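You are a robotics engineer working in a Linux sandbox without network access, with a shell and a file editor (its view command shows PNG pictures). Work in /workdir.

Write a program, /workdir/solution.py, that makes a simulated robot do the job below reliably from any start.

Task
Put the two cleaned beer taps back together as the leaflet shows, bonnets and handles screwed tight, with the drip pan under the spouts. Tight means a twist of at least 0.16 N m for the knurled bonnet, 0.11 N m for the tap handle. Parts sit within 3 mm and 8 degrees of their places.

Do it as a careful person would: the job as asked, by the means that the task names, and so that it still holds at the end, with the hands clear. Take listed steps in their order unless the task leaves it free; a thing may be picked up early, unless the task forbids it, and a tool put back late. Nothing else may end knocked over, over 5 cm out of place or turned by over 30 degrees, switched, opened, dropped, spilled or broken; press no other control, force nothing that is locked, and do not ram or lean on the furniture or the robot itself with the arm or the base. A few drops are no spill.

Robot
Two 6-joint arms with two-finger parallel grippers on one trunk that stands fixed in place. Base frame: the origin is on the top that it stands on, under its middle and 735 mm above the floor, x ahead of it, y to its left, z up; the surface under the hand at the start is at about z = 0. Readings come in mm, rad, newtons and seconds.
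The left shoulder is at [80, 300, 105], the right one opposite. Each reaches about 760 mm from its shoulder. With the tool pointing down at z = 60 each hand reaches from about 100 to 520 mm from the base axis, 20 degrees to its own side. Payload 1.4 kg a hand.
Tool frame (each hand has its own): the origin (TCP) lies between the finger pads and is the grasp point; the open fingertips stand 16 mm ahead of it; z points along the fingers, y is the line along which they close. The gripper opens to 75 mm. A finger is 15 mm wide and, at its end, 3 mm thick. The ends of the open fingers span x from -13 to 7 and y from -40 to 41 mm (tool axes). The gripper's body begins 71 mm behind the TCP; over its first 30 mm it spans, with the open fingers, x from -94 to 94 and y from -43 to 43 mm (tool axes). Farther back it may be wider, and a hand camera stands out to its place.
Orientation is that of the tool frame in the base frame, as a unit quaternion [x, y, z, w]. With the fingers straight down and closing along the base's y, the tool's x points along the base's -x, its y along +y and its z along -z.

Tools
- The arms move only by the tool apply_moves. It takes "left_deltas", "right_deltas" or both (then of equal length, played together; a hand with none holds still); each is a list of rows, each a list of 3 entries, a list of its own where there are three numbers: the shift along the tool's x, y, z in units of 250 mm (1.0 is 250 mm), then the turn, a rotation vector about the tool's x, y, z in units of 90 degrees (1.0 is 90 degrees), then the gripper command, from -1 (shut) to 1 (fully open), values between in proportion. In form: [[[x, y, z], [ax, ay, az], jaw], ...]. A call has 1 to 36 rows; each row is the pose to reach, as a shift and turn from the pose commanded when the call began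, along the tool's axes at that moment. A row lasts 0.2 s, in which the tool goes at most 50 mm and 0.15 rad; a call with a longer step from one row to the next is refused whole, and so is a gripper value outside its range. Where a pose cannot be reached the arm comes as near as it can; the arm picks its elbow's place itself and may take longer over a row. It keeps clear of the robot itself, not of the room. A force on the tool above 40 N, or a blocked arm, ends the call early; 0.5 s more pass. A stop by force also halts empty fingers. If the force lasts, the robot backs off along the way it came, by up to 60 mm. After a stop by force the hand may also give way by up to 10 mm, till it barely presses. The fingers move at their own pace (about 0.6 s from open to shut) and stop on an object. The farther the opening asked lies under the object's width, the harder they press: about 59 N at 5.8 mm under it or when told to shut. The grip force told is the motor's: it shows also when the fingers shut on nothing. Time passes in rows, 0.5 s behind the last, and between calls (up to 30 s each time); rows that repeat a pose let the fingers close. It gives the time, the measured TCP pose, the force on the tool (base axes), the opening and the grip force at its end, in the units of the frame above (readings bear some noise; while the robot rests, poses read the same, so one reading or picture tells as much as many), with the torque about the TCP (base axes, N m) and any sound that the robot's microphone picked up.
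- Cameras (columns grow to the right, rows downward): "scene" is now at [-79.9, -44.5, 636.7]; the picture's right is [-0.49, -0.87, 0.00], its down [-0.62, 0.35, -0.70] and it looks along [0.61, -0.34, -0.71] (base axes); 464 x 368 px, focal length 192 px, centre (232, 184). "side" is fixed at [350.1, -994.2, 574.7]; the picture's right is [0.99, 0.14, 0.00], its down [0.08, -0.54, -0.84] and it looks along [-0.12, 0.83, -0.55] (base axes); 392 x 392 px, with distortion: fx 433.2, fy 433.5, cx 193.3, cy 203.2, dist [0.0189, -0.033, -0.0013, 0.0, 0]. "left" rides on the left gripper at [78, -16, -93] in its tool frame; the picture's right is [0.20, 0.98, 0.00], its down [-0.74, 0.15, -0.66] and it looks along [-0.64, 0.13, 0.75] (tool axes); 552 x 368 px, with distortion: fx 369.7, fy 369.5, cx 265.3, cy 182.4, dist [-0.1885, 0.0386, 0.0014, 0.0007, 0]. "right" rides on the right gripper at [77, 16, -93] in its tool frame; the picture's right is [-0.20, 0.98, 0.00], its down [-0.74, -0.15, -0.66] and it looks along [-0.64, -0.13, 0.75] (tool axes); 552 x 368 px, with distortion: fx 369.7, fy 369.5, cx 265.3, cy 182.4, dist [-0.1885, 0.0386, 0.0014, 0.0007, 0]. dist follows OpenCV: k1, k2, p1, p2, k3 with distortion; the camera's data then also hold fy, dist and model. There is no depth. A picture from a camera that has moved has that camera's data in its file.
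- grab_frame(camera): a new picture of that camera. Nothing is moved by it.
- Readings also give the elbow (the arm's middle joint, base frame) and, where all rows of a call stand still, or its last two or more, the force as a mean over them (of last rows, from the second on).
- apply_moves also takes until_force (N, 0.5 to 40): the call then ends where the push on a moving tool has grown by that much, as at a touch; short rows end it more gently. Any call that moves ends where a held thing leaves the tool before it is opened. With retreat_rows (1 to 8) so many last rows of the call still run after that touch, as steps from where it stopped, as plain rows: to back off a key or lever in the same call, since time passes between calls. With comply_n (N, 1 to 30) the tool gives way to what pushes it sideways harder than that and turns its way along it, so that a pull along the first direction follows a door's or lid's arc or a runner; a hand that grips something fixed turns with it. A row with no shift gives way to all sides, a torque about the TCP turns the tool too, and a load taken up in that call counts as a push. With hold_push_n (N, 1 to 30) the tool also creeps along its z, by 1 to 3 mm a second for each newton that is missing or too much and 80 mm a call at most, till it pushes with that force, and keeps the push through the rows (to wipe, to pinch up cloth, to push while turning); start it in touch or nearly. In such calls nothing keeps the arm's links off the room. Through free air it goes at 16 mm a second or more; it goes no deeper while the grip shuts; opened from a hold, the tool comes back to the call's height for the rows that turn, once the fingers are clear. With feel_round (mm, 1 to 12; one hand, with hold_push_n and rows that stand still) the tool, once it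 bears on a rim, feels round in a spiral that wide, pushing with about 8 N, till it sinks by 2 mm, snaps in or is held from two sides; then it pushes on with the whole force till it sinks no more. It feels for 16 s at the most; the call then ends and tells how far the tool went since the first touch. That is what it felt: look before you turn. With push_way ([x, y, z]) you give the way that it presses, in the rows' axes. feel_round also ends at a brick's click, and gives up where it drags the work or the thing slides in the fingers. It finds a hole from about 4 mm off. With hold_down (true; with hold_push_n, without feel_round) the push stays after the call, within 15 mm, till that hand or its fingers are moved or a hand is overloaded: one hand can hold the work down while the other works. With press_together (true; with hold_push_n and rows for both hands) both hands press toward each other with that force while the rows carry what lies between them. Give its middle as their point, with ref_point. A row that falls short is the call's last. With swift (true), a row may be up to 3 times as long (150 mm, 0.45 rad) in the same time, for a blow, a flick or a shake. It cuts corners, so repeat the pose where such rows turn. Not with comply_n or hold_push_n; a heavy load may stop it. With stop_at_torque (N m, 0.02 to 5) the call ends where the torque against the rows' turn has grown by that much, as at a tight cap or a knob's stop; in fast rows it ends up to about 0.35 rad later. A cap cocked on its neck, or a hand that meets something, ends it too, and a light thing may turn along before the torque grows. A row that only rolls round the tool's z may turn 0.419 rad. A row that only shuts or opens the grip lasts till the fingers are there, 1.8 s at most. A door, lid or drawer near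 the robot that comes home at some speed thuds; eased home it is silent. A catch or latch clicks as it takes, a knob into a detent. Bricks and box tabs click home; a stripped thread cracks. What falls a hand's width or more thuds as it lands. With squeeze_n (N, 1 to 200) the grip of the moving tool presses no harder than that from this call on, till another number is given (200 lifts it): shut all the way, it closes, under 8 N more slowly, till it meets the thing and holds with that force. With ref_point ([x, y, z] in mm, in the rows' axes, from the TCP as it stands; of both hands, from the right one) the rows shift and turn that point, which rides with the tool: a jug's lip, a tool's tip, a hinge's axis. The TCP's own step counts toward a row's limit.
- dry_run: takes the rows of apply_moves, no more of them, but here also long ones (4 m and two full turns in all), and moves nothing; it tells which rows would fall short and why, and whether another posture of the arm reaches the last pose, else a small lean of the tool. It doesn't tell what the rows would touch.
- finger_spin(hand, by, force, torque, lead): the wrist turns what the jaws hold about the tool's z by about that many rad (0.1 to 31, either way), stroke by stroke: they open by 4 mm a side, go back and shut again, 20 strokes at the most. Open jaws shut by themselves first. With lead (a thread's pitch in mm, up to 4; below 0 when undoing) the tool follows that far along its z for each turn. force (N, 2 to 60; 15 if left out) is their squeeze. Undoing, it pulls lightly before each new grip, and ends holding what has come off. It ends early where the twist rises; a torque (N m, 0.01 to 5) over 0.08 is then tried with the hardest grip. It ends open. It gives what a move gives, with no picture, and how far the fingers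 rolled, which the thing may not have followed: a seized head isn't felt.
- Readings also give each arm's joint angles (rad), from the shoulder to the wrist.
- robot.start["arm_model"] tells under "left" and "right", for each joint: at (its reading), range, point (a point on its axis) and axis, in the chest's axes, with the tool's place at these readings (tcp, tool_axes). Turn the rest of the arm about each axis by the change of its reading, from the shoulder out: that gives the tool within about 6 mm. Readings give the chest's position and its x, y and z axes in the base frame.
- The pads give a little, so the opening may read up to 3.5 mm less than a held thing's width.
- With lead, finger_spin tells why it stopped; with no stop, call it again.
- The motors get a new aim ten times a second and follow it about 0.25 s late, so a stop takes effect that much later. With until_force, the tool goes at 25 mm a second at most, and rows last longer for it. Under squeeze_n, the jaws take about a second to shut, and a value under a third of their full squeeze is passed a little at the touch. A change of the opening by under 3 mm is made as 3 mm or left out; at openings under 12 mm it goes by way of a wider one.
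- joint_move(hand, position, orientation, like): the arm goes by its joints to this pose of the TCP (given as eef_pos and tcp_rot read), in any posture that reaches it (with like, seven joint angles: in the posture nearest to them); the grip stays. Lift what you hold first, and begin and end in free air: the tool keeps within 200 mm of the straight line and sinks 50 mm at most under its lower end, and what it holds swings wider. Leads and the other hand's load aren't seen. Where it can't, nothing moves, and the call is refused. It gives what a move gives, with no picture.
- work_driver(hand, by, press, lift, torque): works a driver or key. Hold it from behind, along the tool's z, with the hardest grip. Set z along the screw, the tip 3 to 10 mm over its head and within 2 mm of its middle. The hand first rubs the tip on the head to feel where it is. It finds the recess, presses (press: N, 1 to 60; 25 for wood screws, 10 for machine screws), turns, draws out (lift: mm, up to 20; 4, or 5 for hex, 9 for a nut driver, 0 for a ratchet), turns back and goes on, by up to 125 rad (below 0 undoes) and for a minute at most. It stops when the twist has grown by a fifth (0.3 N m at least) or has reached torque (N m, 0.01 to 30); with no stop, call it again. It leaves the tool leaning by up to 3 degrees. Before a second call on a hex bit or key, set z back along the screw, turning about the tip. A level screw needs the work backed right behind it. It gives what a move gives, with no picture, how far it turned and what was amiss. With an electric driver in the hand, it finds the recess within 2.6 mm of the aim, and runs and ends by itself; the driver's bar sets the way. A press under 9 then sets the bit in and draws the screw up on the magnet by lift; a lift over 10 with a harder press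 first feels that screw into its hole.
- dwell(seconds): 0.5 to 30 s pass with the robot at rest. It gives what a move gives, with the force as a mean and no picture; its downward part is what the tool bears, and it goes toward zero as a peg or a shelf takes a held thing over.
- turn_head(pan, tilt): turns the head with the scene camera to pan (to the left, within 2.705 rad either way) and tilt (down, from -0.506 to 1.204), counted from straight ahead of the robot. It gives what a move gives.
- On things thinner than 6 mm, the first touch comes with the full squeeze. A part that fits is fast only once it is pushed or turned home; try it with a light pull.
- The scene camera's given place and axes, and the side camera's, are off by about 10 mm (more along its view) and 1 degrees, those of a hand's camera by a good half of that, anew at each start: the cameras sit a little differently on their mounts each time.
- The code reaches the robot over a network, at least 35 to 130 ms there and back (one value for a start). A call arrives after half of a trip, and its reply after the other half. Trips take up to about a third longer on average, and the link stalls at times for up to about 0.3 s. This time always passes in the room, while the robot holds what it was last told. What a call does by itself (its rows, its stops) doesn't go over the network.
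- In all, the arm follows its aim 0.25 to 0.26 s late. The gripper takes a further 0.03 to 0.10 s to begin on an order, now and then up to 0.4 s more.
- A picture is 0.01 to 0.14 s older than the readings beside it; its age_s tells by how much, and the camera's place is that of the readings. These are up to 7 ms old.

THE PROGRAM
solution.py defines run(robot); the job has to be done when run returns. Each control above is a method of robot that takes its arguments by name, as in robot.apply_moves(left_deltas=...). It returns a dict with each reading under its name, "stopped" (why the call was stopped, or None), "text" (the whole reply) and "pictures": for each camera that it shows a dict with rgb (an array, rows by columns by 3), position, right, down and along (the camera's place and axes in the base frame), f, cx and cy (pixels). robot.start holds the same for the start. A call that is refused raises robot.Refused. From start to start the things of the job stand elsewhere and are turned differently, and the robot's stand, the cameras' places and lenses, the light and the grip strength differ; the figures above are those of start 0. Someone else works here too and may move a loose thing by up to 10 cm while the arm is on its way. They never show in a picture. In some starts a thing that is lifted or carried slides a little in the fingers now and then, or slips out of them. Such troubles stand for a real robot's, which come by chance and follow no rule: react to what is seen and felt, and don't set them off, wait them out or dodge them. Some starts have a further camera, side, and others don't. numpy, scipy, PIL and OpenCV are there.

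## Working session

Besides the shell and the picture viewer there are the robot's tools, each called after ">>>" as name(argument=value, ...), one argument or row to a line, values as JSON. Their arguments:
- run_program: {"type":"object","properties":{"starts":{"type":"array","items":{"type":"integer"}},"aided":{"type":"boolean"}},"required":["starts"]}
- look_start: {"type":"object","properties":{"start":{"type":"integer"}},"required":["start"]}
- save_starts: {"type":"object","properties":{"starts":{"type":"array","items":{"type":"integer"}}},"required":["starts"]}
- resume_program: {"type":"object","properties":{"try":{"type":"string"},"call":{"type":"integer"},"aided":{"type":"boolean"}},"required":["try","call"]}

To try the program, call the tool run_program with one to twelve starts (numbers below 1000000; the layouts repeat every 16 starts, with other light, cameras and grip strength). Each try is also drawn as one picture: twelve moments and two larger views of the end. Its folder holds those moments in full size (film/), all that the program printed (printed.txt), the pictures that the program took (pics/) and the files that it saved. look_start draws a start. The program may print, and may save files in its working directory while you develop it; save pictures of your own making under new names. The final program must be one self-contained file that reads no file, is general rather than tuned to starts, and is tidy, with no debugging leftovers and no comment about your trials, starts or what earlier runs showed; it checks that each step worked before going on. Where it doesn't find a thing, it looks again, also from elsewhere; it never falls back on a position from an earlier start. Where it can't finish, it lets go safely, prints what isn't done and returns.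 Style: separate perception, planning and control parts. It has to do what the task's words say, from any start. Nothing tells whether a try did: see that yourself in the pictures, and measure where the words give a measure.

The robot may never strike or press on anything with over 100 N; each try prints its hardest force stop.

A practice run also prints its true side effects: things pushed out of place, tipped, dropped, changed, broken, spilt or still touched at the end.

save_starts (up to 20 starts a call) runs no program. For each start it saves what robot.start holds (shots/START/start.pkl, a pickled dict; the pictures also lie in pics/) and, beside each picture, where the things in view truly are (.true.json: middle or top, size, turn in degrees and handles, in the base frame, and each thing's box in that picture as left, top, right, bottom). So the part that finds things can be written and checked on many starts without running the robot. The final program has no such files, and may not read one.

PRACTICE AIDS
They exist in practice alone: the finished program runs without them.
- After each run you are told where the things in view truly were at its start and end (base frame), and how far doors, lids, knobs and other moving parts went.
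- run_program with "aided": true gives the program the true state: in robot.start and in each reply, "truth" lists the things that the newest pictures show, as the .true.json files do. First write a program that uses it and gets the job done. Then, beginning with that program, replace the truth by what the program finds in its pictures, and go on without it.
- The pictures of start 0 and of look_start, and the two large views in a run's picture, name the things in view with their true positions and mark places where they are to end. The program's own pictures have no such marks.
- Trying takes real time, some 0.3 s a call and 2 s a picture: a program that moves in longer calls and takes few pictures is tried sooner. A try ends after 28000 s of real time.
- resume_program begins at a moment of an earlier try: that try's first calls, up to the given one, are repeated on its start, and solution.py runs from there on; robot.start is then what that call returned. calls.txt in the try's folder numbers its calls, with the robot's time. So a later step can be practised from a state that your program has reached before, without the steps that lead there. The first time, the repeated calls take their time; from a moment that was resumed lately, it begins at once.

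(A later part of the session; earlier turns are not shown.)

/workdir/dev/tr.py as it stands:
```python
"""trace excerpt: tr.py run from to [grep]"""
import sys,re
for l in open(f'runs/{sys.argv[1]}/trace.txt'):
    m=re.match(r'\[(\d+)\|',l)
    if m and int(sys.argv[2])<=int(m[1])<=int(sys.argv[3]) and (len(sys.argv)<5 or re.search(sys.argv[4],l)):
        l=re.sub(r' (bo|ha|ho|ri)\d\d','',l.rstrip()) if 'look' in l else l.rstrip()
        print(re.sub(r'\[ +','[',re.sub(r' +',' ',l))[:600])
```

```bash
cd /workdir && cat src/60_work.py
```

```text
# ======================================================================================
# Control: looking, carrying and fitting
# ======================================================================================

PARTS = {"pan": 1, "bonnet": 2, "handle": 2, "holder": 2, "lever": 2, "seal": 2, "ring": 2}

# The fingertips' height on the part, its width there, the opening and the force, and how far above it the open fingers pass.
Grip = namedtuple("Grip", "height width opening force clear")
GRIPS = {
    "pan": Grip(7, 50, 68, 25, 22),
    "seal": Grip(1, 17, 30, 8, 12),
    "lever": Grip(10, 7.5, 30, 20, 42),
    "ring": Grip(0.5, 17, 30, 12, 14),
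    "bonnet": Grip(4, 35, 52, 20, 24),
    "handle": Grip(40, 25, 46, 24, 54),
}


def overview(robot):
    """The rough poses of the board and the stand, from the head camera."""
    found = find_board_and_stand(Picture(robot.start["pictures"]["scene"]))
    for pan in (-0.7, -0.3, 0.3, 0.7):
        if found is None:
            robot.turn_head(pan=pan, tilt=0.85)
            found = find_board_and_stand(Picture(robot.grab_frame(camera="scene")["pictures"]["scene"]))
    if found is None:
        raise Trouble("the tap stand was not found")
    return found


class Worker:
    """One arm with its camera, and what it knows of the work."""

    def __init__(self, robot):
        self.board, stand = overview(robot)
        hand = "right" if stand[1, 3] < 0 else "left"
        chain = Chain(robot.start, hand)
        self.servo = Servo(robot, hand, chain)
        first = Picture(robot.start["pictures"][hand])
        self.told_mount = inverse(self.servo.told_tool()) @ first.told_pose
        self.arm = ArmModel(chain, self.told_mount)
        self.world = World(self.arm)
        self.plan = Planner(self.world)
        self.stand = self.world.add(Thing("stand", stand), (15, 15, *STANDING, 0.05))
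        self.fitted = {}
        self.held = self.taken_from = self.taken_with = self.missed_at = None

    def tool(self):
        return self.arm.forward(self.servo.joints, self.servo.sense)[0]

    def reach(self, tool, guess=None):
        joints = self.plan.joints_for(tool, guess)
        if joints is None:
            raise Trouble("a pose is out of reach")
        return joints

    def view(self):
        servo = self.servo
        picture = servo.picture(servo.hand)
        joints = servo.chain.solve(picture.told_pose @ inverse(self.told_mount), servo.joints)
        fingers = silhouette(picture, self.arm.mount, finger_hulls(servo.opening), 3)
        return View(picture, servo.joints if joints is None else joints, servo.sense, fingers)

    def look(self):
        if self.has_dropped():
            raise Trouble(f"the {self.held.kind} is not in the fingers")
        view = self.view()
        if self.held:
            self.held.observe(view, self.arm.mount)
        self.world.observe(view)
        return view

    def has_dropped(self):
        return self.held is not None and self.servo.opening < 0.6 * GRIPS[self.taken_from.kind].width

    # ---- moving

    def travel(self, tool, opening=None, pace=25.0):
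        """Goes by a clear way to this position, leaning the tool more if its reach requires it."""
        goal = self.plan.nearest(tool, 0.03)
        if goal is None:
            raise Trouble("a place is out of reach")
        if np.abs(self.servo.command - self.servo.sag - self.servo.joints).max() > 0.05:
            self.servo.rest()
        widest = max(self.servo.opening, opening or 0)
        self.servo.sag *= np.abs(goal - self.servo.joints).max() < 0.3
        self.servo.follow(self.plan.route(self.servo.joints, goal, Room(self.world.things, widest, self.held)), pace, opening)

    def line(self, tool, step):
        """The joint path of a straight move to this pose."""
        start = self.tool()
        twist, path = twist_between(start, tool), [self.servo.joints]
        count = 1 + int(max(np.linalg.norm(twist[:3]), 150 * np.linalg.norm(twist[3:])) / step)
        for i in range(count):
            path.append(self.reach(nudged(start, twist * (i + 1) / count), path[-1]))
        return np.array(path[1:])

    def slide(self, tool, step=4.0):
        self.servo.play(self.servo.leading(self.line(tool, step)))

    def rise(self, height):
        """Goes straight up, leaning the tool more if its reach requires it."""
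        joints = self.plan.nearest(shifted(self.tool(), UP * height), 0.035)
        if joints is None:
            raise Trouble("the hand can't rise")
        self.slide(self.arm.forward(joints)[0])

    def glide(self, tool, step=1.0):
        """A slow and exact straight move."""
        path = self.line(tool, step)
        self.servo.shake_along(np.vstack([path] + [path[-1]] * 3))

    def rates(self, point):
        """How a point of the tool frame moves per rad of each joint."""
        tool, pivots, axes = self.arm.forward(self.servo.joints, self.servo.sense)
        return joint_twists(pivots, axes, carry(tool, point))[:3]

    def trim(self, point, goal, across=0.35, height=0.8, tries=5):
        """Brings a point of the tool frame to the goal with the wrist and the shoulder alone."""
        for _ in range(tries):
            error, rates = goal - carry(self.tool(), point), self.rates(point)
            if np.linalg.norm(error[:2]) < across and abs(error[2]) < height:
                return
            change = np.zeros(6)
            change[[3, 4]] = np.linalg.solve(rates[:2, [3, 4]], error[:2])
            if abs((error - rates @ change)[2]) > height:
                change[[1, 3, 4]] = np.linalg.solve(rates[:, [1, 3, 4]], error)
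            chosen = np.linalg.norm(rates * change, axis=0) > 0.5 * across
            self.servo.shake_to(self.servo.joints + change * chosen, chosen, 1.4, 10)

    def settle(self, tool, point, across=0.35, height=0.8):
        target = self.reach(tool, self.servo.joints)
        if self.servo.shake_to(target) > 0.007:
            self.servo.shake_to(target)
        self.trim(point, carry(tool, point), across, height)

    def dip(self, point, depth, step=0.8):
        """Lowers a point of the tool frame with the shoulder alone, so that no other joint slips."""
        change = -depth / self.rates(point)[2, 1]
        shares = np.linspace(0, 1, 2 + int(abs(depth) / step))
        self.servo.play(self.servo.joints + np.outer(shares * change + np.sign(change) * FRICTION[1], np.eye(6)[1]))

    def above(self, tool, point, gap):
        """The pose from which a dip by the gap leads to this one."""
        joints = self.reach(tool)
        _, pivots, axes = self.arm.forward(joints)
        joints[1] += gap / joint_twists(pivots, axes, carry(tool, point))[2, 1]
        return self.arm.forward(joints)[0]

    def line_up(self, place, spot, gaps, across):
        """Brings a spot of the load to rest the last of these gaps above its place, on the arc of a dip.

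        place() gives the tool's pose with the load at its place, by what is known at that moment.
        """
        def aim(gap):
            point = self.held.point(z=spot)
            return point, self.above(place(), point, gap)

        point, tool = aim(gaps[0])
        self.settle(tool, point, 1.0, 1.5)
        point, tool = aim(gaps[1])
        self.dip(point, (carry(self.tool(), point) - carry(tool, point))[2], 1.5)
        for _ in range(4):
            self.look()
            point, tool = aim(gaps[1])
            point, tool = aim(gaps[1] - np.clip((carry(tool, point) - carry(self.tool(), point))[2], -1.5, 1.5))
            if np.linalg.norm((carry(tool, point) - carry(self.tool(), point))[:2]) < 1.25 * across:
                return
            self.trim(point, carry(tool, point), across, 1.2)

    def height_of(self, spot):
        return carry(self.tool(), self.held.point(z=spot))[2]

    def lower(self, spot, height):
        """Dips a spot of the load to this height."""
        self.dip(self.held.point(z=spot), self.height_of(spot) - height)

    def swing(self, start, pivot, angle, sink=0.0):
        """Turns the tool from the start pose about the vertical through the pivot."""
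        path = [self.servo.joints]
        for share in np.linspace(0, 1, 2 + int(abs(angle) / 0.12)):
            path.append(self.reach(shifted(turned(start, pivot, UP * angle * share), -UP * sink * share), path[-1]))
        self.servo.play(self.servo.leading(path[1:]))

    # ---- finding

    def calibrate_mount(self, tool):
        """Finds how the camera sits on the hand, from the fingers in its pictures."""
        for pitch in (0.0, 0.3, 0.6):
            self.travel(leaned(tool, tool[:3, 3], self.plan.bearing(tool[:3, 3]), pitch))
            shots = []
            for opening in (FULL_OPENING, 15, 45):
                self.servo.grip(opening)
                shots.append((self.servo.picture(self.servo.hand), self.servo.opening))
            mount = find_mount(shots, self.told_mount)
            if mount is not None:
                self.arm.mount = mount
                return
        raise Trouble("the fingers do not show in the hand camera")

    def survey(self):
        stops = self.plan.survey(self.board, self.stand.pose)
        swing = self.plan.bearing(self.tool()[:3, 3]) - self.plan.bearing(stops[0][:3, 3])
        self.calibrate_mount(turned(stops[0], self.plan.foot, UP * swing))
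        for index, stop in enumerate(stops):
            self.travel(stop, FULL_OPENING, 30)
            view = self.look()
            if index:
                discover(self.world, view, self.board, PARTS)
        for kind, number in PARTS.items():
            for thing in sorted(self.world.of_kind(kind), key=lambda thing: -thing.sightings)[number:]:
                self.world.remove(thing)

    def missing(self):
        return [kind for kind, number in PARTS.items() if len(self.world.of_kind(kind)) < number]

    def find(self, kind):
        """The loose parts of a kind. Missing ones are looked for: near where one was missed, then all over the board."""
        stops = [] if self.missed_at is None else self.plan.around(self.missed_at)
        for stop in stops + self.plan.survey(self.board, self.stand.pose, 30):
            if kind not in self.missing():
                break
            self.travel(stop, FULL_OPENING, 30)
            discover(self.world, self.look(), self.board, self.missing())
        if kind in self.missing():
            raise Trouble(f"a {kind} was not found")
        return [thing for thing in self.world.of_kind(kind) if thing not in self.fitted.values()]

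    def nearest(self, kind, point):
        return min(self.find(kind), key=lambda thing: np.linalg.norm(thing.position - point))

    def miss(self, part):
        """Forgets a part that is not where it should be, along with what it stood in."""
        self.missed_at = part.position
        self.fitted = {key: thing for key, thing in self.fitted.items() if thing is not part}
        for thing in list(self.world.things):
            if thing is part or (thing.kind == "holder" and np.linalg.norm(thing.position - part.position) < 30 and not thing.shows()):
                self.world.remove(thing)
        raise Trouble(f"the {part.kind} is not where it should be")

    # ---- taking and leaving

    def take(self, part, pitch, yaws, across=0.5):
        """Grips a part, facing along that of the yaws which leaves the hand most room."""
        grip = GRIPS[part.kind]
        room = Room([thing for thing in self.world.things if thing is not part], grip.opening)
        turn = self.plan.roomiest(part.point(z=grip.height), yaws, pitch, room) - heading(part.pose)

        def grasp(rise=0.0):
            return by_tip(part.point(z=grip.height) + UP * rise, heading(part.pose) + turn, pitch)

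        self.world.loosen(part, (0.7, 0.7, 0, 0, 0, 0))
        for back, rise in ((grip.clear + 45, 0), (0, grip.clear)):
            self.travel(grasp(rise) @ pose((0, 0, -back)), grip.opening)
            self.look()
            if not part.shows():
                self.miss(part)
        self.glide(grasp(), 2.0)
        self.look()
        self.trim(TIP, carry(grasp(), TIP), across, max(across, 0.7))
        self.servo.grip(0, grip.force)
        frame = inverse(self.tool()) @ part.pose
        grip_point = carry(frame, UP * (grip.height + 4))
        self.world.remove(part)
        self.held, self.taken_from = Load(part.kind, shifted(frame, [0, -grip_point[1], 0]), grip_point * [1, 0, 1]), part
        self.taken_with = grasp()
        self.look()

    def let_go(self, frame, spread, on=None):
        """Opens the fingers; the part is taken to come to rest near this pose."""
        part = Thing(self.taken_from.kind, frame)
        self.servo.grip(GRIPS[part.kind].opening)
        self.servo.sag[:] = 0
        self.held = None
        return self.world.add(part, spread, on)

    def put_back(self):
        """Returns the load to where it was taken from."""
        home = self.taken_from.pose
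        grip, foot = GRIPS[self.taken_from.kind], LEVER_FOOT if self.taken_from.kind == "lever" else 0

        def place():
            return holding(self.held, self.taken_with, home[:3, 3] + UP * (3 - foot / 3.5))

        if np.linalg.norm((self.tool() - place())[:2, 3]) > 10:
            self.travel(shifted(place(), UP * (20 - foot)))
            self.look()
        self.line_up(place, foot, (12, 9), 0.7)
        self.lower(0, home[2, 3] - 0.5)
        part = self.let_go(upright(home[:3, 3], heading(self.tool() @ self.held.pose)), (1, 1, 0.5, 0.02, 0.02, 0.02))
        self.rise(grip.clear)
        return part

    def recover(self):
        """Empties the hand after trouble and brings it into free air."""
        if self.has_dropped():
            self.missed_at, self.held = carry(self.tool(), TIP) * [1, 1, 0], None
        if self.held:
            self.put_back()
        self.servo.grip(min(FULL_OPENING, max(self.servo.opening + 16, 30)))
        self.servo.sag[:] = 0
        self.rise(30)
```

```bash
cd /workdir && cat src/70_steps.py src/80_job.py
```

```text
# ======================================================================================
# The steps of the leaflet
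# ======================================================================================

PAN_TILT, PAN_LAID, PAN_PLACE = np.radians(25), -68.0, -48.8
TURNS = np.array([0.0, 0.5, -0.5, 1.0, -1.0])

# The thread's lead, the part's height when it is home, the least twist in N m, and the turn in rad that is more than enough.
Thread = namedtuple("Thread", "lead home twist turn")
THREADS = {"bonnet": Thread(1.5, 123.6, 0.16, 36), "handle": Thread(1.25, 160.2, 0.11, 40)}


def on_axis(worker, side, height):
    return worker.stand.point(NECK_X, side * NECK_Y, height)


def in_stand(worker, thing):
    return inverse(worker.stand.pose) @ thing.pose


def lay_pan(worker):
    """Lays the pan on the front of the plate, tilted so that the hand keeps clear of the spouts."""
    def laid(shift):
        frame = pose((PAN_LAID, 0, PLATE_TOP + (PAN_LAID + 85) * np.tan(PAN_TILT) + 0.5), rotation([0, -PAN_TILT, 0]))
        options = [worker.stand.pose @ shifted(frame, shift) @ upright(0, yaw) @ inverse(worker.held.pose) for yaw in (np.pi / 2, -np.pi / 2)]
        return max(options, key=lambda tool: -tool[:3, 0] @ worker.stand.pose[:3, 1])

    pan = worker.find("pan")[0]
    bearing = worker.plan.bearing(pan.position)
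    along = wrapped(heading(pan.pose) - bearing, np.pi)
    worker.take(pan, 0, bearing + np.array([along, along - np.copysign(np.pi, along)]), 1.0)
    worker.rise(30)
    worker.look()
    worker.travel(laid((-45, 0, 22)), pace=15)
    worker.look()
    worker.settle(laid((-18, 0, 7)), TIP, 1.5, 2.5)
    worker.look()
    worker.glide(laid((0, 0, 4)))
    worker.look()
    worker.trim(TIP, carry(laid((0, 0, 1)), TIP), 1.0, 1.5, 2)
    frame = worker.stand.pose @ upright((PAN_LAID, 0, PLATE_TOP), np.pi / 2)
    worker.fitted["pan"] = worker.let_go(frame, (4, 4, 2, 0.03, 0.03, 0.04), worker.stand)
    worker.rise(22)


def shove(worker, facing, start, end):
    """Pushes with the ends of the shut fingers from one point to another. All is given in the stand's frame."""
    axes = rotation([0, -PAN_TILT, 0]) @ tool_pose(0, facing, 0)[:3, :3]

    def at(point):
        return worker.stand.pose @ pose(point - axes @ TIP, axes)

    way, aim, aloft = unit(end - start), end, start - 32 * axes[:, 2]
    worker.travel(at(aloft))
    worker.look()
    worker.glide(at(start), 3)
    worker.settle(at(start), TIP, 1.0, 1.0)
    for _ in range(4):
        worker.glide(at(aim), 1.5)
        lack = (end - carry(inverse(worker.stand.pose) @ worker.tool(), TIP)) @ way
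        if lack < 0.7:
            break
        aim = aim + way * min(lack, 4)
    worker.slide(at(end - 8 * way))
    worker.slide(at(end - 8 * way - 32 * axes[:, 2]))


def measure_pan(worker):
    """The pose of the laid pan in the stand's frame, seen from both sides."""
    pan = worker.fitted["pan"]
    for doubt in (0, 1, 2):
        worker.world.loosen(pan, doubt * np.array([6, 6, 2, 0.02, 0.02, 0.06]))
        for across in (-20, 20):
            worker.travel(worker.stand.pose @ by_tip((-112, across, 85), 0, np.radians(10)), 0)
            worker.look()
        if pan.shows() and pan.match > 0.65:
            return in_stand(worker, pan)
    worker.miss(pan)


def push_pan(worker):
    """Pushes the pan to the middle between the rails and back under the spouts."""
    pan = worker.fitted["pan"]
    for _ in range(6):
        frame = measure_pan(worker)
        x, y, z = frame[:3, 3]
        if abs(y) > 1.6:
            side = np.sign(y)
            end = np.array([x - 8, side * (PAN_SIZE[0] / 2 + 6.5), PLATE_TOP + 14])
            shove(worker, side * np.pi / 2, end + [0, y + side * 7, 0], end)
            y = 0
        elif x < PAN_PLACE - 1.6 or abs(wrapped(heading(frame) - np.pi / 2, np.pi)) > 0.05:
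            end = np.array([PAN_PLACE - PAN_SIZE[1] / 2 - 2.6, 0, PLATE_TOP + 8])
            shove(worker, np.pi / 2, end + [x - PAN_PLACE - 8, 0, 0], end)
            x = PAN_PLACE
        elif z < PLATE_TOP + 2:
            return
        worker.world.remove(pan)
        pan.pose = worker.stand.pose @ upright((x, y, PLATE_TOP), np.pi / 2)
        worker.world.add(pan, (2.5, 2, 1, 0.01, 0.02, 0.03), worker.stand)
        worker.world.loosen(worker.stand, (0.5, 0.5, 0, 0, 0, 0.003), worker.fitted.values())
    raise Trouble("the pan did not get to its place")


def take_for_tap(worker, kind, side, highest, wish):
    """Takes a round part, leaning the tool as it must to hold the part at the highest level. Returns the tool's pose there."""
    plan, top = worker.plan, on_axis(worker, side, highest + GRIPS[kind].height)
    pitch = plan.least_pitch(lambda pitch: [by_tip(top, plan.bearing(top), pitch)], np.radians(wish))
    part = worker.nearest(kind, top)
    worker.take(part, pitch, plan.bearing(part.position) + TURNS, 0.45 if kind in ("seal", "ring") else 0.7)
    worker.rise(20)
    worker.look()
    return tool_pose(top, plan.bearing(top), pitch)


def come_over(worker, place, rise):
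    """Carries the load to just above its place, with a look on the way."""
    worker.travel(shifted(place(), UP * (rise + 15) - 35 * level(worker.plan.bearing(place()[:3, 3]))))
    worker.look()
    worker.travel(shifted(place(), UP * rise), pace=10)
    worker.look()


def leave_on_tap(worker, side, height, spread):
    """Lets the load go; it should come to rest at this height."""
    part = worker.let_go(upright(on_axis(worker, side, height)), (0.3, 0.3, spread, 0.02, 0.02, 1e-3), worker.stand)
    worker.fitted[part.kind, side] = part
    return part


def inspect(worker, part, side, height, least=GOOD_MATCH):
    """Looks at a part on a tap, from up to three sides. Tells whether it shows at this height."""
    worker.rise(8)
    for turn in (0, 0.45 * side, -0.3 * side):
        yaw = worker.plan.bearing(part.position) + turn
        worker.travel(by_tip(on_axis(worker, side, NECK_TOP + 40) - 35 * level(yaw), yaw, np.radians(12)), 50)
        worker.look()
        if part.shows() and part.match > least and abs(in_stand(worker, part)[2, 3] - height) < 3:
            return True
    return False


def fit_seal(worker, side):
    tool = take_for_tap(worker, "seal", side, NECK_TOP + 10, 4)

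    def place():
        return holding(worker.held, tool, on_axis(worker, side, NECK_TOP))

    come_over(worker, place, 12)
    worker.line_up(place, 0, (6, 3), 0.35)
    worker.lower(0, NECK_TOP - 1.5)
    seal = leave_on_tap(worker, side, SOCKET_FLOOR, 1)
    if not inspect(worker, seal, side, SOCKET_FLOOR, 0.65):
        worker.miss(seal)


def take_lever(worker, side, pitch):
    """Takes a lever with its tongue along the fingers' blades, as the slot will need it."""
    lever, yaws = worker.nearest("lever", on_axis(worker, side, 0)), [heading(worker.stand.pose)]
    for _ in range(3):
        worker.take(lever, pitch, yaws)
        trials, scores = np.radians(np.arange(-90, 90, 3)), 0
        for rise in (18, 8, 8):
            worker.rise(rise)
            scores = scores + tongue_scores(worker.look(), worker.arm.mount, worker.held, trials)
        worker.held.kind, worker.held.pose = "keyed lever", worker.held.pose @ upright(0, trials[scores.argmax()])
        tongue = heading(worker.tool() @ worker.held.pose)
        if abs(wrapped(tongue - heading(worker.tool()), np.pi)) < 0.4:
            return
        lever, yaws = worker.put_back(), tongue + np.array([0, np.pi])
    raise Trouble("the lever's tongue could not be turned along the slot")


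def fit_lever(worker, side):
    plan, slot = worker.plan, heading(worker.stand.pose)
    pitch = plan.least_pitch(lambda pitch: [by_tip(on_axis(worker, side, NECK_TOP + 40), slot + turn, pitch) for turn in (-0.45, 0, 0.45)], np.radians(8))

    def place(height=SOCKET_FLOOR - LEVER_FOOT, aside=0.0):
        tool = holding(worker.held, tool_pose(0, slot, pitch), worker.stand.point(NECK_X, side * NECK_Y + aside, height))
        frame = tool @ worker.held.pose
        return turned(tool, frame[:3, 3], UP * wrapped(heading(worker.stand.pose) - heading(frame), np.pi))

    take_lever(worker, side, pitch)
    come_over(worker, place, 26)
    for attempt, aside in enumerate((0, 0, 0.5, -0.5, 1.0, -1.0)):
        worker.line_up(lambda: place(aside=aside), LEVER_FOOT, (9 if attempt else 20, 6), 0.3)
        worker.lower(LEVER_FOOT, SOCKET_FLOOR - 4)
        worker.glide(place(BALL_IN_TAP - 1, aside), 0.7)
        if worker.height_of(LEVER_FOOT) < SOCKET_FLOOR - 3.5:
            break
        worker.glide(shifted(place(), UP * 9))
    else:
        raise Trouble("the lever's tongue did not enter the slot")
    lever = leave_on_tap(worker, side, BALL_IN_TAP, 1.5)
    if not inspect(worker, lever, side, BALL_IN_TAP):
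        worker.miss(lever)


def pass_over_stem(worker, tool, side, spot, clear, across):
    """Brings the hole at a spot of the load over the end of the lever's stem, from this far above."""
    lever = worker.fitted["lever", side]

    def place():
        return holding(worker.held, tool, lever.point(z=LEVER_TOP) - UP * (spot + 1))

    come_over(worker, place, clear + 5)
    worker.line_up(place, spot, (clear, 4), across)
    worker.lower(spot, lever.point(z=LEVER_TOP - 4)[2])
    worker.world.loosen(lever, (0, 0, 0, 0.015, 0.015, 0))


def fit_ring(worker, side):
    tool = take_for_tap(worker, "ring", side, BALL_IN_TAP + LEVER_TOP + 12, 8)
    pass_over_stem(worker, tool, side, 0, 8, 0.4)
    worker.glide(holding(worker.held, tool, on_axis(worker, side, NECK_TOP + 6)), 1.5)
    worker.look()
    ring = leave_on_tap(worker, side, RING_IN_TAP, 1.5)
    if not inspect(worker, ring, side, RING_IN_TAP):
        worker.miss(ring)


def put_bonnet(worker, side):
    tool = take_for_tap(worker, "bonnet", side, BALL_IN_TAP + LEVER_TOP + 10, 8)

    def place():
        return holding(worker.held, tool, on_axis(worker, side, NECK_TOP))

    pass_over_stem(worker, tool, side, BONNET_CEILING, 22, 0.6)
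    worker.glide(shifted(place(), UP * 8), 1.2)
    worker.line_up(place, 0, (8, 4), 0.4)
    worker.lower(0, BONNET_ON_THREAD - 1.5)
    worker.look()
    if worker.height_of(0) > BONNET_ON_THREAD + 2.5:
        worker.glide(shifted(place(), UP * 45), 2)
        raise Trouble("the bonnet did not go over the neck")
    leave_on_tap(worker, side, BONNET_ON_THREAD, 1)


def put_handle(worker, side):
    tool = take_for_tap(worker, "handle", side, BALL_IN_TAP + LEVER_TOP + 14, 20)
    pass_over_stem(worker, tool, side, 0, 8, 0.4)
    worker.glide(holding(worker.held, tool, on_axis(worker, side, HANDLE_ON_THREAD - 0.5)), 0.7)
    worker.look()
    if worker.height_of(0) > HANDLE_ON_THREAD + 5:
        worker.rise(15)
        raise Trouble("the handle did not go over the stem")
    leave_on_tap(worker, side, HANDLE_ON_THREAD, 1.5)


def screw_tight(worker, kind, side):
    """Turns a part down its thread stroke by stroke, until the twist has grown well beyond what is asked."""
    part, thread, grip, servo = worker.fitted[kind, side], THREADS[kind], GRIPS[kind], worker.servo

    def tip():
        return on_axis(worker, side, in_stand(worker, part)[2, 3] + grip.height)

    others = [thing for thing in worker.world.things if thing is not worker.stand and thing not in near(worker.world.things, tip(), 30)]
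    pitch, last, first = worker.plan.widest_stroke(tip(), Room(others, grip.opening))
    yaw, twists, growth = worker.plan.bearing(tip()), [], 0.0
    worker.travel(by_tip(tip(), yaw, pitch), grip.opening, 10)
    for _ in range(int(thread.turn / (first - last)) + 1):
        worker.world.loosen(part, (0, 0, 0.5, 0.005, 0.005, 0))
        worker.look()
        if np.linalg.norm(tip() - carry(worker.tool(), TIP)) > 2.5:
            servo.shake_to(worker.reach(by_tip(tip(), yaw, pitch), servo.joints), rows=8)
        spot, force = tip(), None
        while yaw - last > 0.04 and growth < 1.8 * thread.twist:
            seated = growth > 0.09
            if force != (2 if seated else 1) * grip.force:
                force = (2 if seated else 1) * grip.force
                servo.grip(0, force)
            angle = min(0.05 if seated else 0.47, yaw - last)
            sink = UP * thread.lead * angle / (2 * np.pi)
            worker.swing(by_tip(spot, yaw, pitch), spot, -angle, sink[2])
            yaw, spot = yaw - angle, spot - sink
            twists.append(servo.reading("torque")[2])
            growth = twists[-1] - min(np.median(twists), 0.22)
        if growth >= 1.8 * thread.twist:
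            break
        servo.grip(grip.opening)
        worker.swing(by_tip(spot, yaw, pitch), spot, first - yaw)
        yaw = first
    else:
        raise Trouble(f"the {kind} did not get tight")
    servo.rest()
    servo.grip(grip.opening)
    worker.world.loosen(part, (0, 0, 0.5, 0.005, 0.005, 0))
    worker.look()
    worker.rise(grip.clear / 2)
    if in_stand(worker, part)[2, 3] > thread.home + 1.5:
        raise Trouble(f"the {kind} is stuck before it is home")
# ======================================================================================
# The job
# ======================================================================================

MOST_TRIES = 5
TAPS = {"right": -1, "left": 1}


def leaflet():
    """The tasks in their order: a name, the key of the part, and the steps that put it in place and finish it."""
    tasks = [("drip pan", "pan", lay_pan, push_pan)]
    for kind, put in (("seal", fit_seal), ("lever", fit_lever), ("ring", fit_ring), ("bonnet", put_bonnet), ("handle", put_handle)):
        for tap, side in TAPS.items():
            finish = partial(screw_tight, kind=kind, side=side) if kind in THREADS else None
            tasks.append((f"{kind} of the {tap} tap", (kind, side), partial(put, side=side), finish))
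    return tasks


def carry_out(worker, key, put, finish):
    """Does one task, beginning anew after trouble."""
    for tries_left in reversed(range(MOST_TRIES)):
        try:
            if key not in worker.fitted:
                put(worker)
            if finish:
                finish(worker)
            return
        except Trouble:
            if not tries_left:
                raise
            worker.recover()


def withdraw(worker):
    """Leaves the hand empty and well away from the taps."""
    try:
        worker.recover()
        worker.travel(worker.plan.outlook(worker.plan.bearing(worker.stand.position) - 0.5, 200, 200, 20), FULL_OPENING)
    except (Trouble, worker.servo.robot.Refused) as trouble:
        worker.servo.grip(FULL_OPENING)
        print(f"The hand could not withdraw: {trouble}.")


def run(robot):
    tasks, worker = leaflet(), None
    try:
        worker = Worker(robot)
        worker.survey()
        while tasks:
            carry_out(worker, *tasks[0][1:])
            tasks.pop(0)
        print("Both taps are put together and the drip pan is in place.")
    except (Trouble, robot.Refused) as trouble:
        print(f"Stopped because {trouble}. Not done: {', '.join(task[0] for task in tasks)}.")
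    if worker:
        withdraw(worker)
```

```bash
cd /workdir && cat dev/harness.py dev/noscrew.py dev/sv.py dev/jumps.py dev/ev.py dev/t.sh dev/fake.py dev/replay.py dev/S.py dev/build.py dev/tw.py
```

```text
# ---- dev harness
import pickle,time,sys,traceback
np.set_printoptions(precision=1,suppress=True,linewidth=200)
class Rec:
    def __init__(s,robot):
        s._r=robot; s.start=robot.start; s.Refused=robot.Refused; s.n=0; s.log=[]; s.clock=0; s.truth=None
    def __getattr__(s,n):
        if n.startswith('_'): raise AttributeError(n)
        f=getattr(s._r,n)
        def g(**kw):
            s.n+=1; r=f(**kw); s.clock=r.get('clock',s.clock); s.truth=r.get('truth',s.truth)
            if n not in ('grab_frame','dry_run'):
                if r['stopped'] or any(not l.startswith(('left_','right','chest','head','clock')) for l in r['text'].strip().split('\n')): say('!!',n,[l for l in r['text'].split('\n') if not l.startswith(('left_','right','chest','head','clock'))])
            if n=='grab_frame':
                d=dict(r['pictures'][kw['camera']]); d['rgb']=cv2.imencode('.png',np.asarray(d['rgb']))[1]; pickle.dump(d,open(f'pic{s.n:04d}.pkl','wb'))
            s.log.append((s.n,n,{k:v for k,v in r.items() if k!='pictures' and not k.startswith('left')}))
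            return r
        return g
    def __getstate__(s): return dict(n=s.n)
REC=None; TRACE=open('trace.txt','w'); NV=[0]
def say(*a):
    print(f'[{REC.n}|{REC.clock:.0f}]',*a,file=TRACE,flush=True)
def save_view(w,view,tag=''):
    pic=view.picture; cam=w.world.camera(view); NV[0]+=1
    d=dict(joints=view.joints,sense=view.sense,lens=(pic.focal,pic.centre,pic.distortion),cam=cam,mount=w.arm.mount,tool=w.arm.forward(view.joints,view.sense)[0],opening=w.servo.opening,
           things=[(t.kind,t.pose) for t in w.world.things],held=getattr(w,'held',None) and (w.held.kind,w.held.pose),n=REC.n,tag=tag)
    pickle.dump(d,open(f'view{REC.n:04d}.pkl','wb'))
_look=Worker.look
def look(w,*a,**k):
    before=w.tool(); v=_look(w,*a,**k); e=twist_between(before,w.tool())*[1,1,1,1e3,1e3,1e3]
    h=getattr(w,'held',None)
    say('look',w.tool()[:3,3],'corr',e,' '.join(f'{t.kind[:2]}{t.match*100:.0f}' for t in w.world.things if t.seen>=10 and (t.kind not in('holder',) and (t.match<.6 or t.kind=='stand' or np.linalg.norm((t.position-w.tool()[:3,3])[:2])<60))),*(['held',h.position,np.degrees(h.pose[:3,2]),round(h.match,2),h.seen] if h else []))
    save_view(w,v); return v
Worker.look=look
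def checkpoint(w,name):
    pickle.dump(w.__dict__ and dump_state(w),open(f'ck_{name}.pkl','wb')); say('CHECKPOINT',name,'call',REC.n)
def dump_state(o,memo=None):
    memo={} if memo is None else memo
    if id(o) in memo: return memo[id(o)]
    if isinstance(o,Rec): return ('@robot',)
    if type(o).__name__ in globals() and isinstance(globals()[type(o).__name__],type) and hasattr(o,'__dict__') and type(o).__module__==Rec.__module__:
        r=memo[id(o)]={'@class':type(o).__name__}; r.update({k:dump_state(v,memo) for k,v in o.__dict__.items()}); return r
    if isinstance(o,list): return [dump_state(v,memo) for v in o]
    if isinstance(o,dict): return {k:dump_state(v,memo) for k,v in o.items() if k!='pictures'}
    return o
def load_state(o,memo=None):
    memo={} if memo is None else memo
    if id(o) in memo: return memo[id(o)]
    if isinstance(o,tuple) and len(o)==1 and o[0]=='@robot': return REC
    if isinstance(o,dict) and '@class' in o:
        r=memo[id(o)]=object.__new__(globals()[o['@class']]); r.__dict__.update({k:load_state(v,memo) for k,v in o.items() if k!='@class'}); return r
    if isinstance(o,list): return [load_state(v,memo) for v in o]
    if isinstance(o,dict): return {k:load_state(v,memo) for k,v in o.items()}
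    return o
def restore(run,name):
    return load_state(pickle.load(open(f'/workdir/runs/{run}/ck_{name}.pkl','rb')))
def sync(w): w.servo._take(REC.start); w.servo.rest()
def st(w,tag,*names):
    S=w.servo; say(tag,'lag',(S.command-S.joints)*1e3,'F',S.reading('ft_force'),'T',np.round(S.reading('torque'),2).tolist(),'tip',carry(inverse(w.stand.pose)@w.tool(),TIP),'yaw',round(np.degrees(wrapped(heading(w.tool())+np.pi)),1),tru(*names))
real_run=run
def main(robot): real_run(robot)
def run(robot):
    global REC
    REC=Rec(robot); t0=time.time(); pickle.dump(dict(robot.start),open('start.pkl','wb'))
    try: main(REC)
    except Exception: say(traceback.format_exc()); print(traceback.format_exc()[-900:])
    finally: pickle.dump(REC.log,open('log.pkl','wb')); print('real',round(time.time()-t0),'cpu',round(time.process_time()),'calls',REC.n)
def _wrap(cls,name,after):
    f=getattr(cls,name)
    def g(s,*a,**k):
        n=REC.n; r=f(s,*a,**k); after(s,REC.n-n,*a,**k); return r
    setattr(cls,name,g)
_wrap(Worker,'trim',lambda w,n,point,goal,*a,**k: say('trim',n,np.round(goal-carry(w.tool(),point),2).tolist()))
_wrap(Worker,'glide',lambda w,n,tool,*a,**k: say('glide err',twist_between(w.tool(),tool)*[1,1,1,1e3,1e3,1e3],'F',w.servo.reading('ft_force')))
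_wrap(Worker,'dip',lambda w,n,point,depth,*a,**k: say('dip',depth,'at',carry(inverse(w.stand.pose)@w.tool(),point),'F',w.servo.reading('ft_force')))
_wrap(Servo,'grip',lambda s,n,*a,**k: say('grip',a,s.opening,s.reading('finger_force')))
_wrap(Servo,'shake_to',lambda s,n,target,chosen=1.0,*a,**k: say('  shake',np.round((target-s.joints)*1e3,1)*chosen,'sag',s.sag*1e3))
_wrap(Worker,'slide',lambda w,n,tool,*a,**k: say('slide err',twist_between(w.tool(),tool)*[1,1,1,1e3,1e3,1e3],'F',w.servo.reading('ft_force')))
def rel(w,t): f=inverse(w.stand.pose)@t.pose; return t.kind,f[:3,3],np.degrees([heading(f),f[0,2],f[1,2]]),round(t.match,2)
def by_y(w,kind,high=False): return sorted([t for t in w.world.of_kind(kind) if (t.position[2]>100)==high],key=lambda t:t.position[1])
def tru(*names):
    return [(t['name'].split()[-1],t['centre'],t['yaw'],t['tilt'],t['foot_top_z']) for t in REC.truth or [] if t['name'].split()[-1] in names and (t['centre'][2]>100 or 'pan' in t['name'])]

def _tinit(s,m): Exception.__init__(s,m); say('TROUBLE',m,' <- '+' '.join(f.name for f in traceback.extract_stack()[-6:-1]))
Trouble.__init__=_tinit
_carry_out=carry_out
def carry_out(w,key,put,finish):
    name=key if isinstance(key,str) else f'{key[0]}{key[1]}'
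    checkpoint(w,name)
    def fin(w): checkpoint(w,name+'f'); finish(w)
    _carry_out(w,key,put,finish and fin); k=key if isinstance(key,str) else key[0]
    say('DONE',name,*rel(w,w.fitted[key]),tru(k))
def go_on(w,first,last=None):
    names=[t[1] if isinstance(t[1],str) else f'{t[1][0]}{t[1][1]}' for t in leaflet()]
    try:
        for t in leaflet()[names.index(first):None if last is None else names.index(last)+1]: carry_out(w,*t[1:])
    except Trouble as e: print('stopped',e)
    if last is None: withdraw(w)
    else: checkpoint(w,'end')
_wrap(Worker,'swing',lambda w,n,start,pivot,angle,*a,**k: say('swing',round(angle,2),'T',round(w.servo.reading('torque')[2],2),'off',pivot-carry(w.tool(),TIP)))
_wrap(Worker,'survey',lambda w,n: say('SURVEY',[(t.kind,t.position.round().astype(int).tolist(),t.sightings) for t in w.world.things]))
_wrap(Worker,'let_go',lambda w,n,*a,**k: say('let go',tru(w.taken_from.kind)))
_inspect=inspect
def inspect(w,part,*a,**k):
    r=_inspect(w,part,*a,**k); say('inspect',r,*rel(w,part),part.seen,tru(part.kind)); return r
_shove=shove
def shove(w,axes,start,end):
    say('shove',start,end,*rel(w,w.fitted['pan']),tru('pan')); _shove(w,axes,start,end)

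def screw_tight(worker,kind,side): worker.rise(GRIPS[kind].clear/2)
"""show saved views: sv.py run cols scale idx[,idx..] [crop x0,y0,x1,y1 in flipped px] [plain]"""
from S import *
import glob
def load(run,n):
    d=pickle.load(open(f'runs/{run}/view{n:04d}.pkl','rb')); f,c,k=d['lens']
    if 'jpg' not in d: d['jpg']=pickle.load(open(f'runs/{run}/pic{n:04d}.pkl','rb'))['rgb']
    d['pic']=Picture(dict(rgb=cv2.imdecode(d['jpg'],1),f=f[0],fy=f[1],cx=c[0],cy=c[1],dist=k,right=d['cam'][:3,0],down=d['cam'][:3,1],along=d['cam'][:3,2],position=d['cam'][:3,3])); return d
def views(run): return [int(f[-8:-4]) for f in sorted(glob.glob(f'runs/{run}/view*.pkl'))]
def show(run,n,s,crop=None,plain=False):
    d=load(run,n); pic=d['pic']; cov=silhouette(pic,d['mount'],finger_hulls(d['opening']),1); th=list(d['things'])
    if d['held']: th.append((d['held'][0],d['cam']@inverse(d['mount'])@d['held'][1]))
    o=outline_of(pic,d['cam'],th,cov,spacing=5); im=overlay(pic,[] if plain else o.pixels,s,True,[(255,0,255) if d['held'] and k==len(th)-1 else (0,255,0) for k in o.owners],.75)
    if crop=='tip':
        u=pic.size-1-pic.project(d['mount'],np.array([0,0,18.])); crop=[u[0]-90,u[1]-70,u[0]+90,u[1]+80]
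    if crop=='tall':
        u=pic.size-1-pic.project(d['mount'],np.array([0,0,18.])); crop=[u[0]-90,68,u[0]+90,368]
    if crop: c=(np.array(crop)*s).astype(int); im=im[max(c[1],0):c[3],max(c[0],0):c[2]].copy()
    cv2.putText(im,str(n),(5,22),0,.8,(0,255,255),2); return im
if __name__=='__main__':
    run=sys.argv[1]; V=views(run); idx=eval('['+sys.argv[4]+']'); idx=[V[i] if i<0 else i for i in idx]; crop=sys.argv[5] if len(sys.argv)>5 else 'all'
    mont([show(run,n,float(sys.argv[3]),None if crop=='all' else crop if crop in('tip','tall') else eval(crop),len(sys.argv)>6) for n in idx],int(sys.argv[2]),1)
from sv import *
for run in sorted([d.split('/')[-1] for p in sys.argv[1:] for d in glob.glob(f'runs/{p}*')],key=lambda d:(d[:3],int(d.split('start')[1]))):
    last=None; out=[]
    for n in views(run):
        d=pickle.load(open(f'runs/{run}/view{n:04d}.pkl','rb')); h=d['held']
        if h and last and last[0].split()[-1]==h[0].split()[-1]:
            dp=h[1][:3,3]-last[1][:3,3]; da=np.degrees(np.linalg.norm(h[1][:3,2]-last[1][:3,2]))
            if np.linalg.norm(dp)>1.3 or da>2.5: out.append(f'{n}:{h[0][-5:]}{dp.round(1).tolist()}{da:.0f}°'.replace(', ',','))
        last=h
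    print(run,*out[:7])
"""per run: troubles, and true moves of things that are not in the hand"""
import pickle,sys,glob,re,numpy as np
def events(d):
    L=pickle.load(open(d+'/log.pkl','rb')); out=[]
    for l in open(d+'/trace.txt'):
        if 'TROUBLE' in l or '!!' in l or 'Traceback' in l:
            m=re.match(r'\[(\d+)\|\d+\] (.*)',l); t=m.group(2).replace('TROUBLE ','T: ').split('  <- ')[0][:130]
            if not out or out[-1][1]!=t: out.append((int(m.group(1)),t))
        if 'DONE pan' in l: out.append((int(l[1:l.index('|')]),'pan '+re.sub(r'\s+',' ',l[l.index('pan pan')+8:]).strip()[:110])) if ', 0, [' not in l else 0
    last={}
    for n,name,r in L:
        for t in r.get('truth',[]):
            k=t.get('id',None) or t['name'].split()[-1]
            if k in('basket','leaflet','bin','board'): continue
            c=np.array(t['centre']); old=last.setdefault(k,[])
            if not old or min(np.linalg.norm(c-o) for o in old)>4:
                free=np.linalg.norm(c-r['right_eef_pos'])>45 if 'right_eef_pos' in r else False
                if free or (name=='apply_moves' and r['right_opening']<2):
                    if n>36: out.append((n,f'{k} at {c.astype(int).tolist()} tilt {t["tilt"]}'))
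                    old.append(c)
                elif name=='apply_moves' and r['right_finger_force']<1: old.append(c)
    return sorted(out)
for d in sorted(glob.glob(f'/workdir/runs/{sys.argv[1]}*'),key=lambda d:int(d.split('start')[1])):
    print(d.split('/')[-1],'; '.join(f'[{n}] {t}' for n,t in events(d)))
#!/bin/bash
# t.sh run [from to [regex]]
python /workdir/dev/tr.py $1 ${2:-0} ${3:-99999} "${4:-.}" | grep -v ' shake' | sed -E "s/\.0([],])/\1/g" | cut -c1-${W:-260}
"""kinematic dry run of solution.py's main from a checkpoint (no pictures)"""
import sys,pickle,os,numpy as np
os.makedirs('/workdir/tmp/fake',exist_ok=True); os.chdir('/workdir/tmp/fake'); sys.path.insert(0,'/workdir')
import solution as M
from scipy.spatial.transform import Rotation
class Fake:
    Refused=Exception
    def __init__(s): s.start={}; s.t=0
    def apply_moves(s,right_deltas,**k):
        S=W.servo; T0=S.chain.forward(S.command)[0]; last=T0; q=S.command
        for r in right_deltas:
            T=T0@M.pose(np.array(r[0])*250,M.rotation(np.array(r[1])*np.pi/2)); d=M.twist_between(last,T); assert np.linalg.norm(d[:3])<50 and np.linalg.norm(d[3:])<.15,d; last=T
        q=S.chain.solve(T,q); q=np.clip(S.joints,q-M.FRICTION,q+M.FRICTION) if np.abs(q-S.joints).max()>.03 else q; T=S.chain.forward(q)[0]; s.t+=.2*len(right_deltas)+.5; o=(r[2]+1)*37.5
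        return {'text':'','stopped':None,'clock':s.t,'right_eef_pos':T[:3,3],'right_tcp_rot':Rotation.from_matrix(T[:3,:3]).as_quat(),'right_joint angles':np.insert(q,2,0),'right_opening':o if o>1 else 17,'right_finger_force':0,'right_ft_force':np.zeros(3),'right_torque':np.zeros(3)}
M.REC=M.Rec(Fake()); W=M.restore(sys.argv[1],sys.argv[2]); W.riders=getattr(W,'riders',[]); W.held=getattr(W,'held',None); W.servo.chain.high[2]=M.ELBOW_LIMIT
M.Worker.look=lambda w,*a:None; M.tongue_scores=lambda v,m,l,y:np.cos(2*(y-TY.pop(0))); TY=[1.57]*3+[0]*99
w=W; exec(sys.argv[3],dict(vars(M),w=W)); print('ok',M.REC.n,M.REC.clock)
"""offline replay of a run's readings and pictures"""
from S import *
import os
class Tape:
    def __init__(s,run):
        s.run=run; s.log=pickle.load(open(f'runs/{run}/log.pkl','rb'))
        p=f'runs/{run}/start.pkl'; s.start=pickle.load(open(p if os.path.exists(p) else f'shots/{run.split("start")[1]}/start.pkl','rb'))
        s.Refused=Exception; s.i=0
    def pic(s,n,cam='right'):
        p=f'runs/{s.run}/pic{n:04d}.pkl'
        if os.path.exists(p):
            d=pickle.load(open(p,'rb')); d['rgb']=cv2.imdecode(d['rgb'],1); return d
        import glob
        k=[m for m,name,_ in s.log if name=='grab_frame'].index(n); b=sorted(glob.glob(f'runs/{s.run}/pics/*_{cam}.png'))[k+1][:-4]; d=json.load(open(b+'.json')); d['rgb']=cv2.imread(b+'.png')[:,:,::-1]; return d
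    def grab_frame(s,camera): return {'pictures':{camera:s.pic(s.n,camera)}}
    def frames(s,w,last=10**9):
        for n,name,r in s.log:
            if n>last: return
            s.n=n
            if name=='grab_frame': yield n
            elif 'right_eef_pos' in r: w.servo._take(r)
def survey(run,verbose=True,last=35):
    t=Tape(run); w=Worker(t); shots=[]; k=0; out=[]
    for n in t.frames(w,last):
        if len(shots)<3:
            shots.append((w.servo.picture('right'),w.servo.opening))
            if len(shots)==3: w.arm.mount=find_mount(shots,w.told_mount)
            continue
        t0=time.time(); b=w.tool(); v=w.look(); t1=time.time()
        if 0<k<14: discover(w.world,v,w.board,PARTS)
        k+=1; out.append(w.stand.match if w.stand.seen>60 else np.nan)
        if verbose: print(n,f'{t1-t0:.2f}',(twist_between(b,w.tool())*[1,1,1,1e3,1e3,1e3]).round(1),w.stand.seen,' '.join(f'{x.kind[:2]}{x.match*100:.0f}' for x in w.world.things if x.seen>=10))
    return w,out
if __name__=='__main__':
    for run in sys.argv[2:]:
        w,out=survey(run,last=int(sys.argv[1]))
        print({k:(w.arm.errors[s]*np.where(w.arm.spread[s]<.1,1e3,1)).round(1).tolist() for k,s in w.arm.slot.items()})
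"""dev: loads src/*.py into this namespace"""
import glob as _g,pickle,sys,time,json,os
for _f in sorted(_g.glob('/workdir/src/*.py')): exec(compile(open(_f).read(),_f,'exec'))
from mont import mont
np.set_printoptions(precision=2,suppress=True,linewidth=200)
def overlay(pic,pixels,s=2,flip=False,cols=None,gamma=1.0):
    im=cv2.resize((255*(pic.rgb[:,:,::-1]/255)**gamma).astype('u1'),None,fx=s,fy=s,interpolation=cv2.INTER_CUBIC)
    for i,v in enumerate(pixels): cv2.circle(im,tuple(((v+.5)*s*4-2).astype(int).tolist()),3,(0,255,0) if cols is None else cols[i],-1,cv2.LINE_AA,2)
    return im[::-1,::-1].copy() if flip else im
"""concatenate src into a module; usage: build.py out [extra files]"""
import glob,sys
def source(extra=()):
    return ''.join(open(f).read() for f in sorted(glob.glob('/workdir/src/*.py'))+list(extra)).rstrip()+'\n'
if __name__=='__main__':
    open(sys.argv[1],'w').write(source(sys.argv[2:]))
"""true turn of each screwed part since it was let go, with the torque reading, near the end"""
import pickle,sys,numpy as np
def table(run,show=6):
    L=pickle.load(open(f'/workdir/runs/{run}/log.pkl','rb')); seq={}
    for n,name,r in L:
        for t in r.get('truth',[]):
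            k=t['name'].split()[-1]
            if k in('bonnet','handle') and t['centre'][2]>130 and name!='grab_frame' and 'right_torque' in r and t['centre'][2]<(148.5 if k=='bonnet' else 219.5) and abs(t['centre'][0]-371)<4:
                seq.setdefault((k,int(t['centre'][1]>-262)),[]).append((n,t['yaw'],r['right_torque'][2],t['centre'][2],r['right_opening']))
    for key,v in seq.items():
        a=np.array(v); y=-np.degrees(np.unwrap(np.radians(a[:,1]))); y-=y[0]
        end=np.argmax(y>=y.max()-.5); out=[f'{y[i]:.0f}:{a[i,2]:.2f}' for i in range(max(0,end-show),min(len(a),end+4))]
        print(run,key,'z0',a[0,3],'final',round(y[-1]),' '.join(out))
for r in sys.argv[1:]: table(r)
```

```bash
cd /workdir && export PYTHONPATH=$PYTHONPATH:dev && W=200 dev/t.sh 024_start3 215 290 'look|TROUBLE|let go|grip' | cut -c1-200 | sed -E 's/corr \[[^]]*\]//' | head -40; python dev/jumps.py 023 024
```

```text
[216|368] look [341.7 -98.3 69.9]  st74 held [1.7 0. 26.6] [-10.7 0.2 -56.3] 0.79 24
[218|373] look [320.2 -222.9 206.6]  st72 pa79 le58 held [2.5 0.1 24.4] [-8.3 0.4 -56.7] 0.74 73
[220|374] look [358.2 -215.6 189.5]  st74 se58 held [2.7 0. 24.3] [-8.6 0.5 -56.7] 0.79 79
[225|386] look [356.4 -216.3 170.4]  st75 le59 held [2.6 0. 25.1] [-9.7 0.5 -56.5] 0.69 79
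[229|394] look [357.7 -216.1 169. ]  st75 le59 held [8.1 0.5 27.3] [-17.3 -0.7 -54.6] 0.64 105
[235|409] look [361.2 -216.1 172.1]  st77 le59 held [7.4 0.6 27.8] [-14.9 -0.9 -55.3] 0.59 103
[241|423] look [361.2 -216.1 172.6]  st76 le59 held [7.6 0.7 27.8] [-15.2 -0.8 -55.2] 0.59 104
[255|462] look [358.7 -216.2 178.5]  st77 se1 le56 held [7.6 0.7 27.8] [-15.2 -0.8 -55.2] 0.47 133
[261|477] look [357. -216.4 176.3]  st77 le59 held [11.7 2.1 32.7] [-23.1 -4. -52.3] 0.52 125
[263|480] look [362.7 -217.5 179.3]  st77 se0 le59 held [11.7 2.1 32.7] [-23.1 -4. -52.3] 0.46 149
[270|501] look [355.6 -215.4 179.7]  st78 se13 le57 held [11.7 2.1 32.7] [-23.1 -4. -52.3] 0.36 118
[273|506] look [355.9 -215.4 179.8]  st77 se14 le57 held [11.7 2.1 32.7] [-23.1 -4. -52.3] 0.47 136
[279|522] look [355.4 -215.4 182.3]  st78 le59 held [18.4 3.6 35.1] [-31.3 -6.7 -47.5] 0.51 139
[285|536] look [362.8 -216.7 184.5]  st79 se0 le59 held [18.4 3.6 35.1] [-31.3 -6.7 -47.5] 0.39 133
[288|542] look [362.6 -217.3 184.5]  st78 se0 held [18.4 3.6 35.1] [-31.3 -6.7 -47.5] 0.35 129
023_start0 223:lever[-0.8,-0.4,2.1]3° 229:lever[0.5,-0.1,-2.0]3° 260:lever[-0.2,0.0,-1.3]5°
023_start1
023_start2 159:lever[-0.6,-0.3,1.1]2° 221:lever[0.5,0.1,-1.8]3°
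023_start3
023_start4 53:pan[-0.9,0.1,1.0]1°
023_start6 152:lever[0.5,0.1,-1.3]2° 160:lever[-0.6,-0.3,1.3]2° 178:lever[0.7,0.0,-2.1]3° 457:onnet[0.7,-0.1,4.6]2° 735:andle[0.7,0.2,-1.9]0°
024_start3 184:lever[-0.1,0.0,1.4]2° 218:lever[0.8,0.0,-2.2]2° 229:lever[5.5,0.5,2.1]8° 235:lever[-0.7,0.1,0.6]3° 261:lever[4.1,1.4,4.9]9° 279:lever[6.7,1.5,2.4]10°
024_start4 49:pan[0.9,0.4,-1.4]1° 58:pan[-0.1,0.1,-1.1]3° 182:lever[-1.0,-0.3,1.9]2° 242:lever[0.3,0.0,-1.3]3° 255:lever[-1.0,-0.3,-0.3]7° 257:lever[1.0,0.1,-0.1]5° 292:ring[0.2,0.1,0.2]3°
024_start7 53:pan[1.9,-0.1,-0.0]0° 203:lever[-0.5,-0.4,-0.3]4° 249:lever[-0.4,-0.1,-0.3]4° 255:lever[0.7,0.1,-0.3]3° 269:lever[-1.1,-0.4,0.8]4°
024_start8 55:pan[-1.6,-0.3,2.3]4°
024_start9 49:pan[1.8,-0.1,0.1]0°
024_start11 226:lever[0.5,-0.1,-1.3]2° 242:lever[-0.7,-0.1,2.0]3° 244:lever[0.2,0.0,-1.4]3°
024_start13 182:lever[0.7,0.2,-1.8]2° 230:lever[0.8,0.2,-1.9]2° 420:andle[1.8,-0.4,-0.6]2°
024_start14 49:pan[3.1,0.1,-0.3]0° 68:pan[3.3,0.1,-0.4]1° 78:pan[-1.3,0.2,0.3]4° 141:seal[0.5,0.2,1.0]4° 143:seal[1.4,0.1,-0.8]5°
024_start15 54:pan[1.0,0.2,-0.1]4° 225:lever[0.8,0.2,1.7]2° 348:onnet[3.7,0.0,7.2]1°
024_start16 55:pan[0.2,0.0,0.2]4° 264:lever[0.6,-0.0,-1.5]2° 267:lever[4.2,-0.1,4.1]3° 270:lever[6.0,0.3,3.5]4° 282:lever[6.9,0.5,2.8]3°
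024_start17 55:pan[-0.3,0.1,0.2]4° 187:lever[0.7,-0.0,-1.6]2° 380:onnet[1.0,-0.0,4.4]1° 436:andle[1.0,0.2,-2.3]0°
024_start18 50:pan[1.3,-0.2,4.9]1° 250:ring[0.9,-0.1,1.4]1° 421:andle[-0.7,0.1,-4.7]2°
```

```bash
cd /workdir && export PYTHONPATH=$PYTHONPATH:dev && python dev/sv.py 024_start3 4 1.6 216,220,225,229 tall && cp tmp/m.png tmp/m1.png && python dev/sv.py 024_start3 4 1.6 216,220,225,229 tall plain && python -c "
import cv2,numpy as np
a=cv2.imread('tmp/m1.png');b=cv2.imread('tmp/m.png');cv2.imwrite('tmp/m.png',np.vstack([a,b]))"
```

```text
(no output)
```

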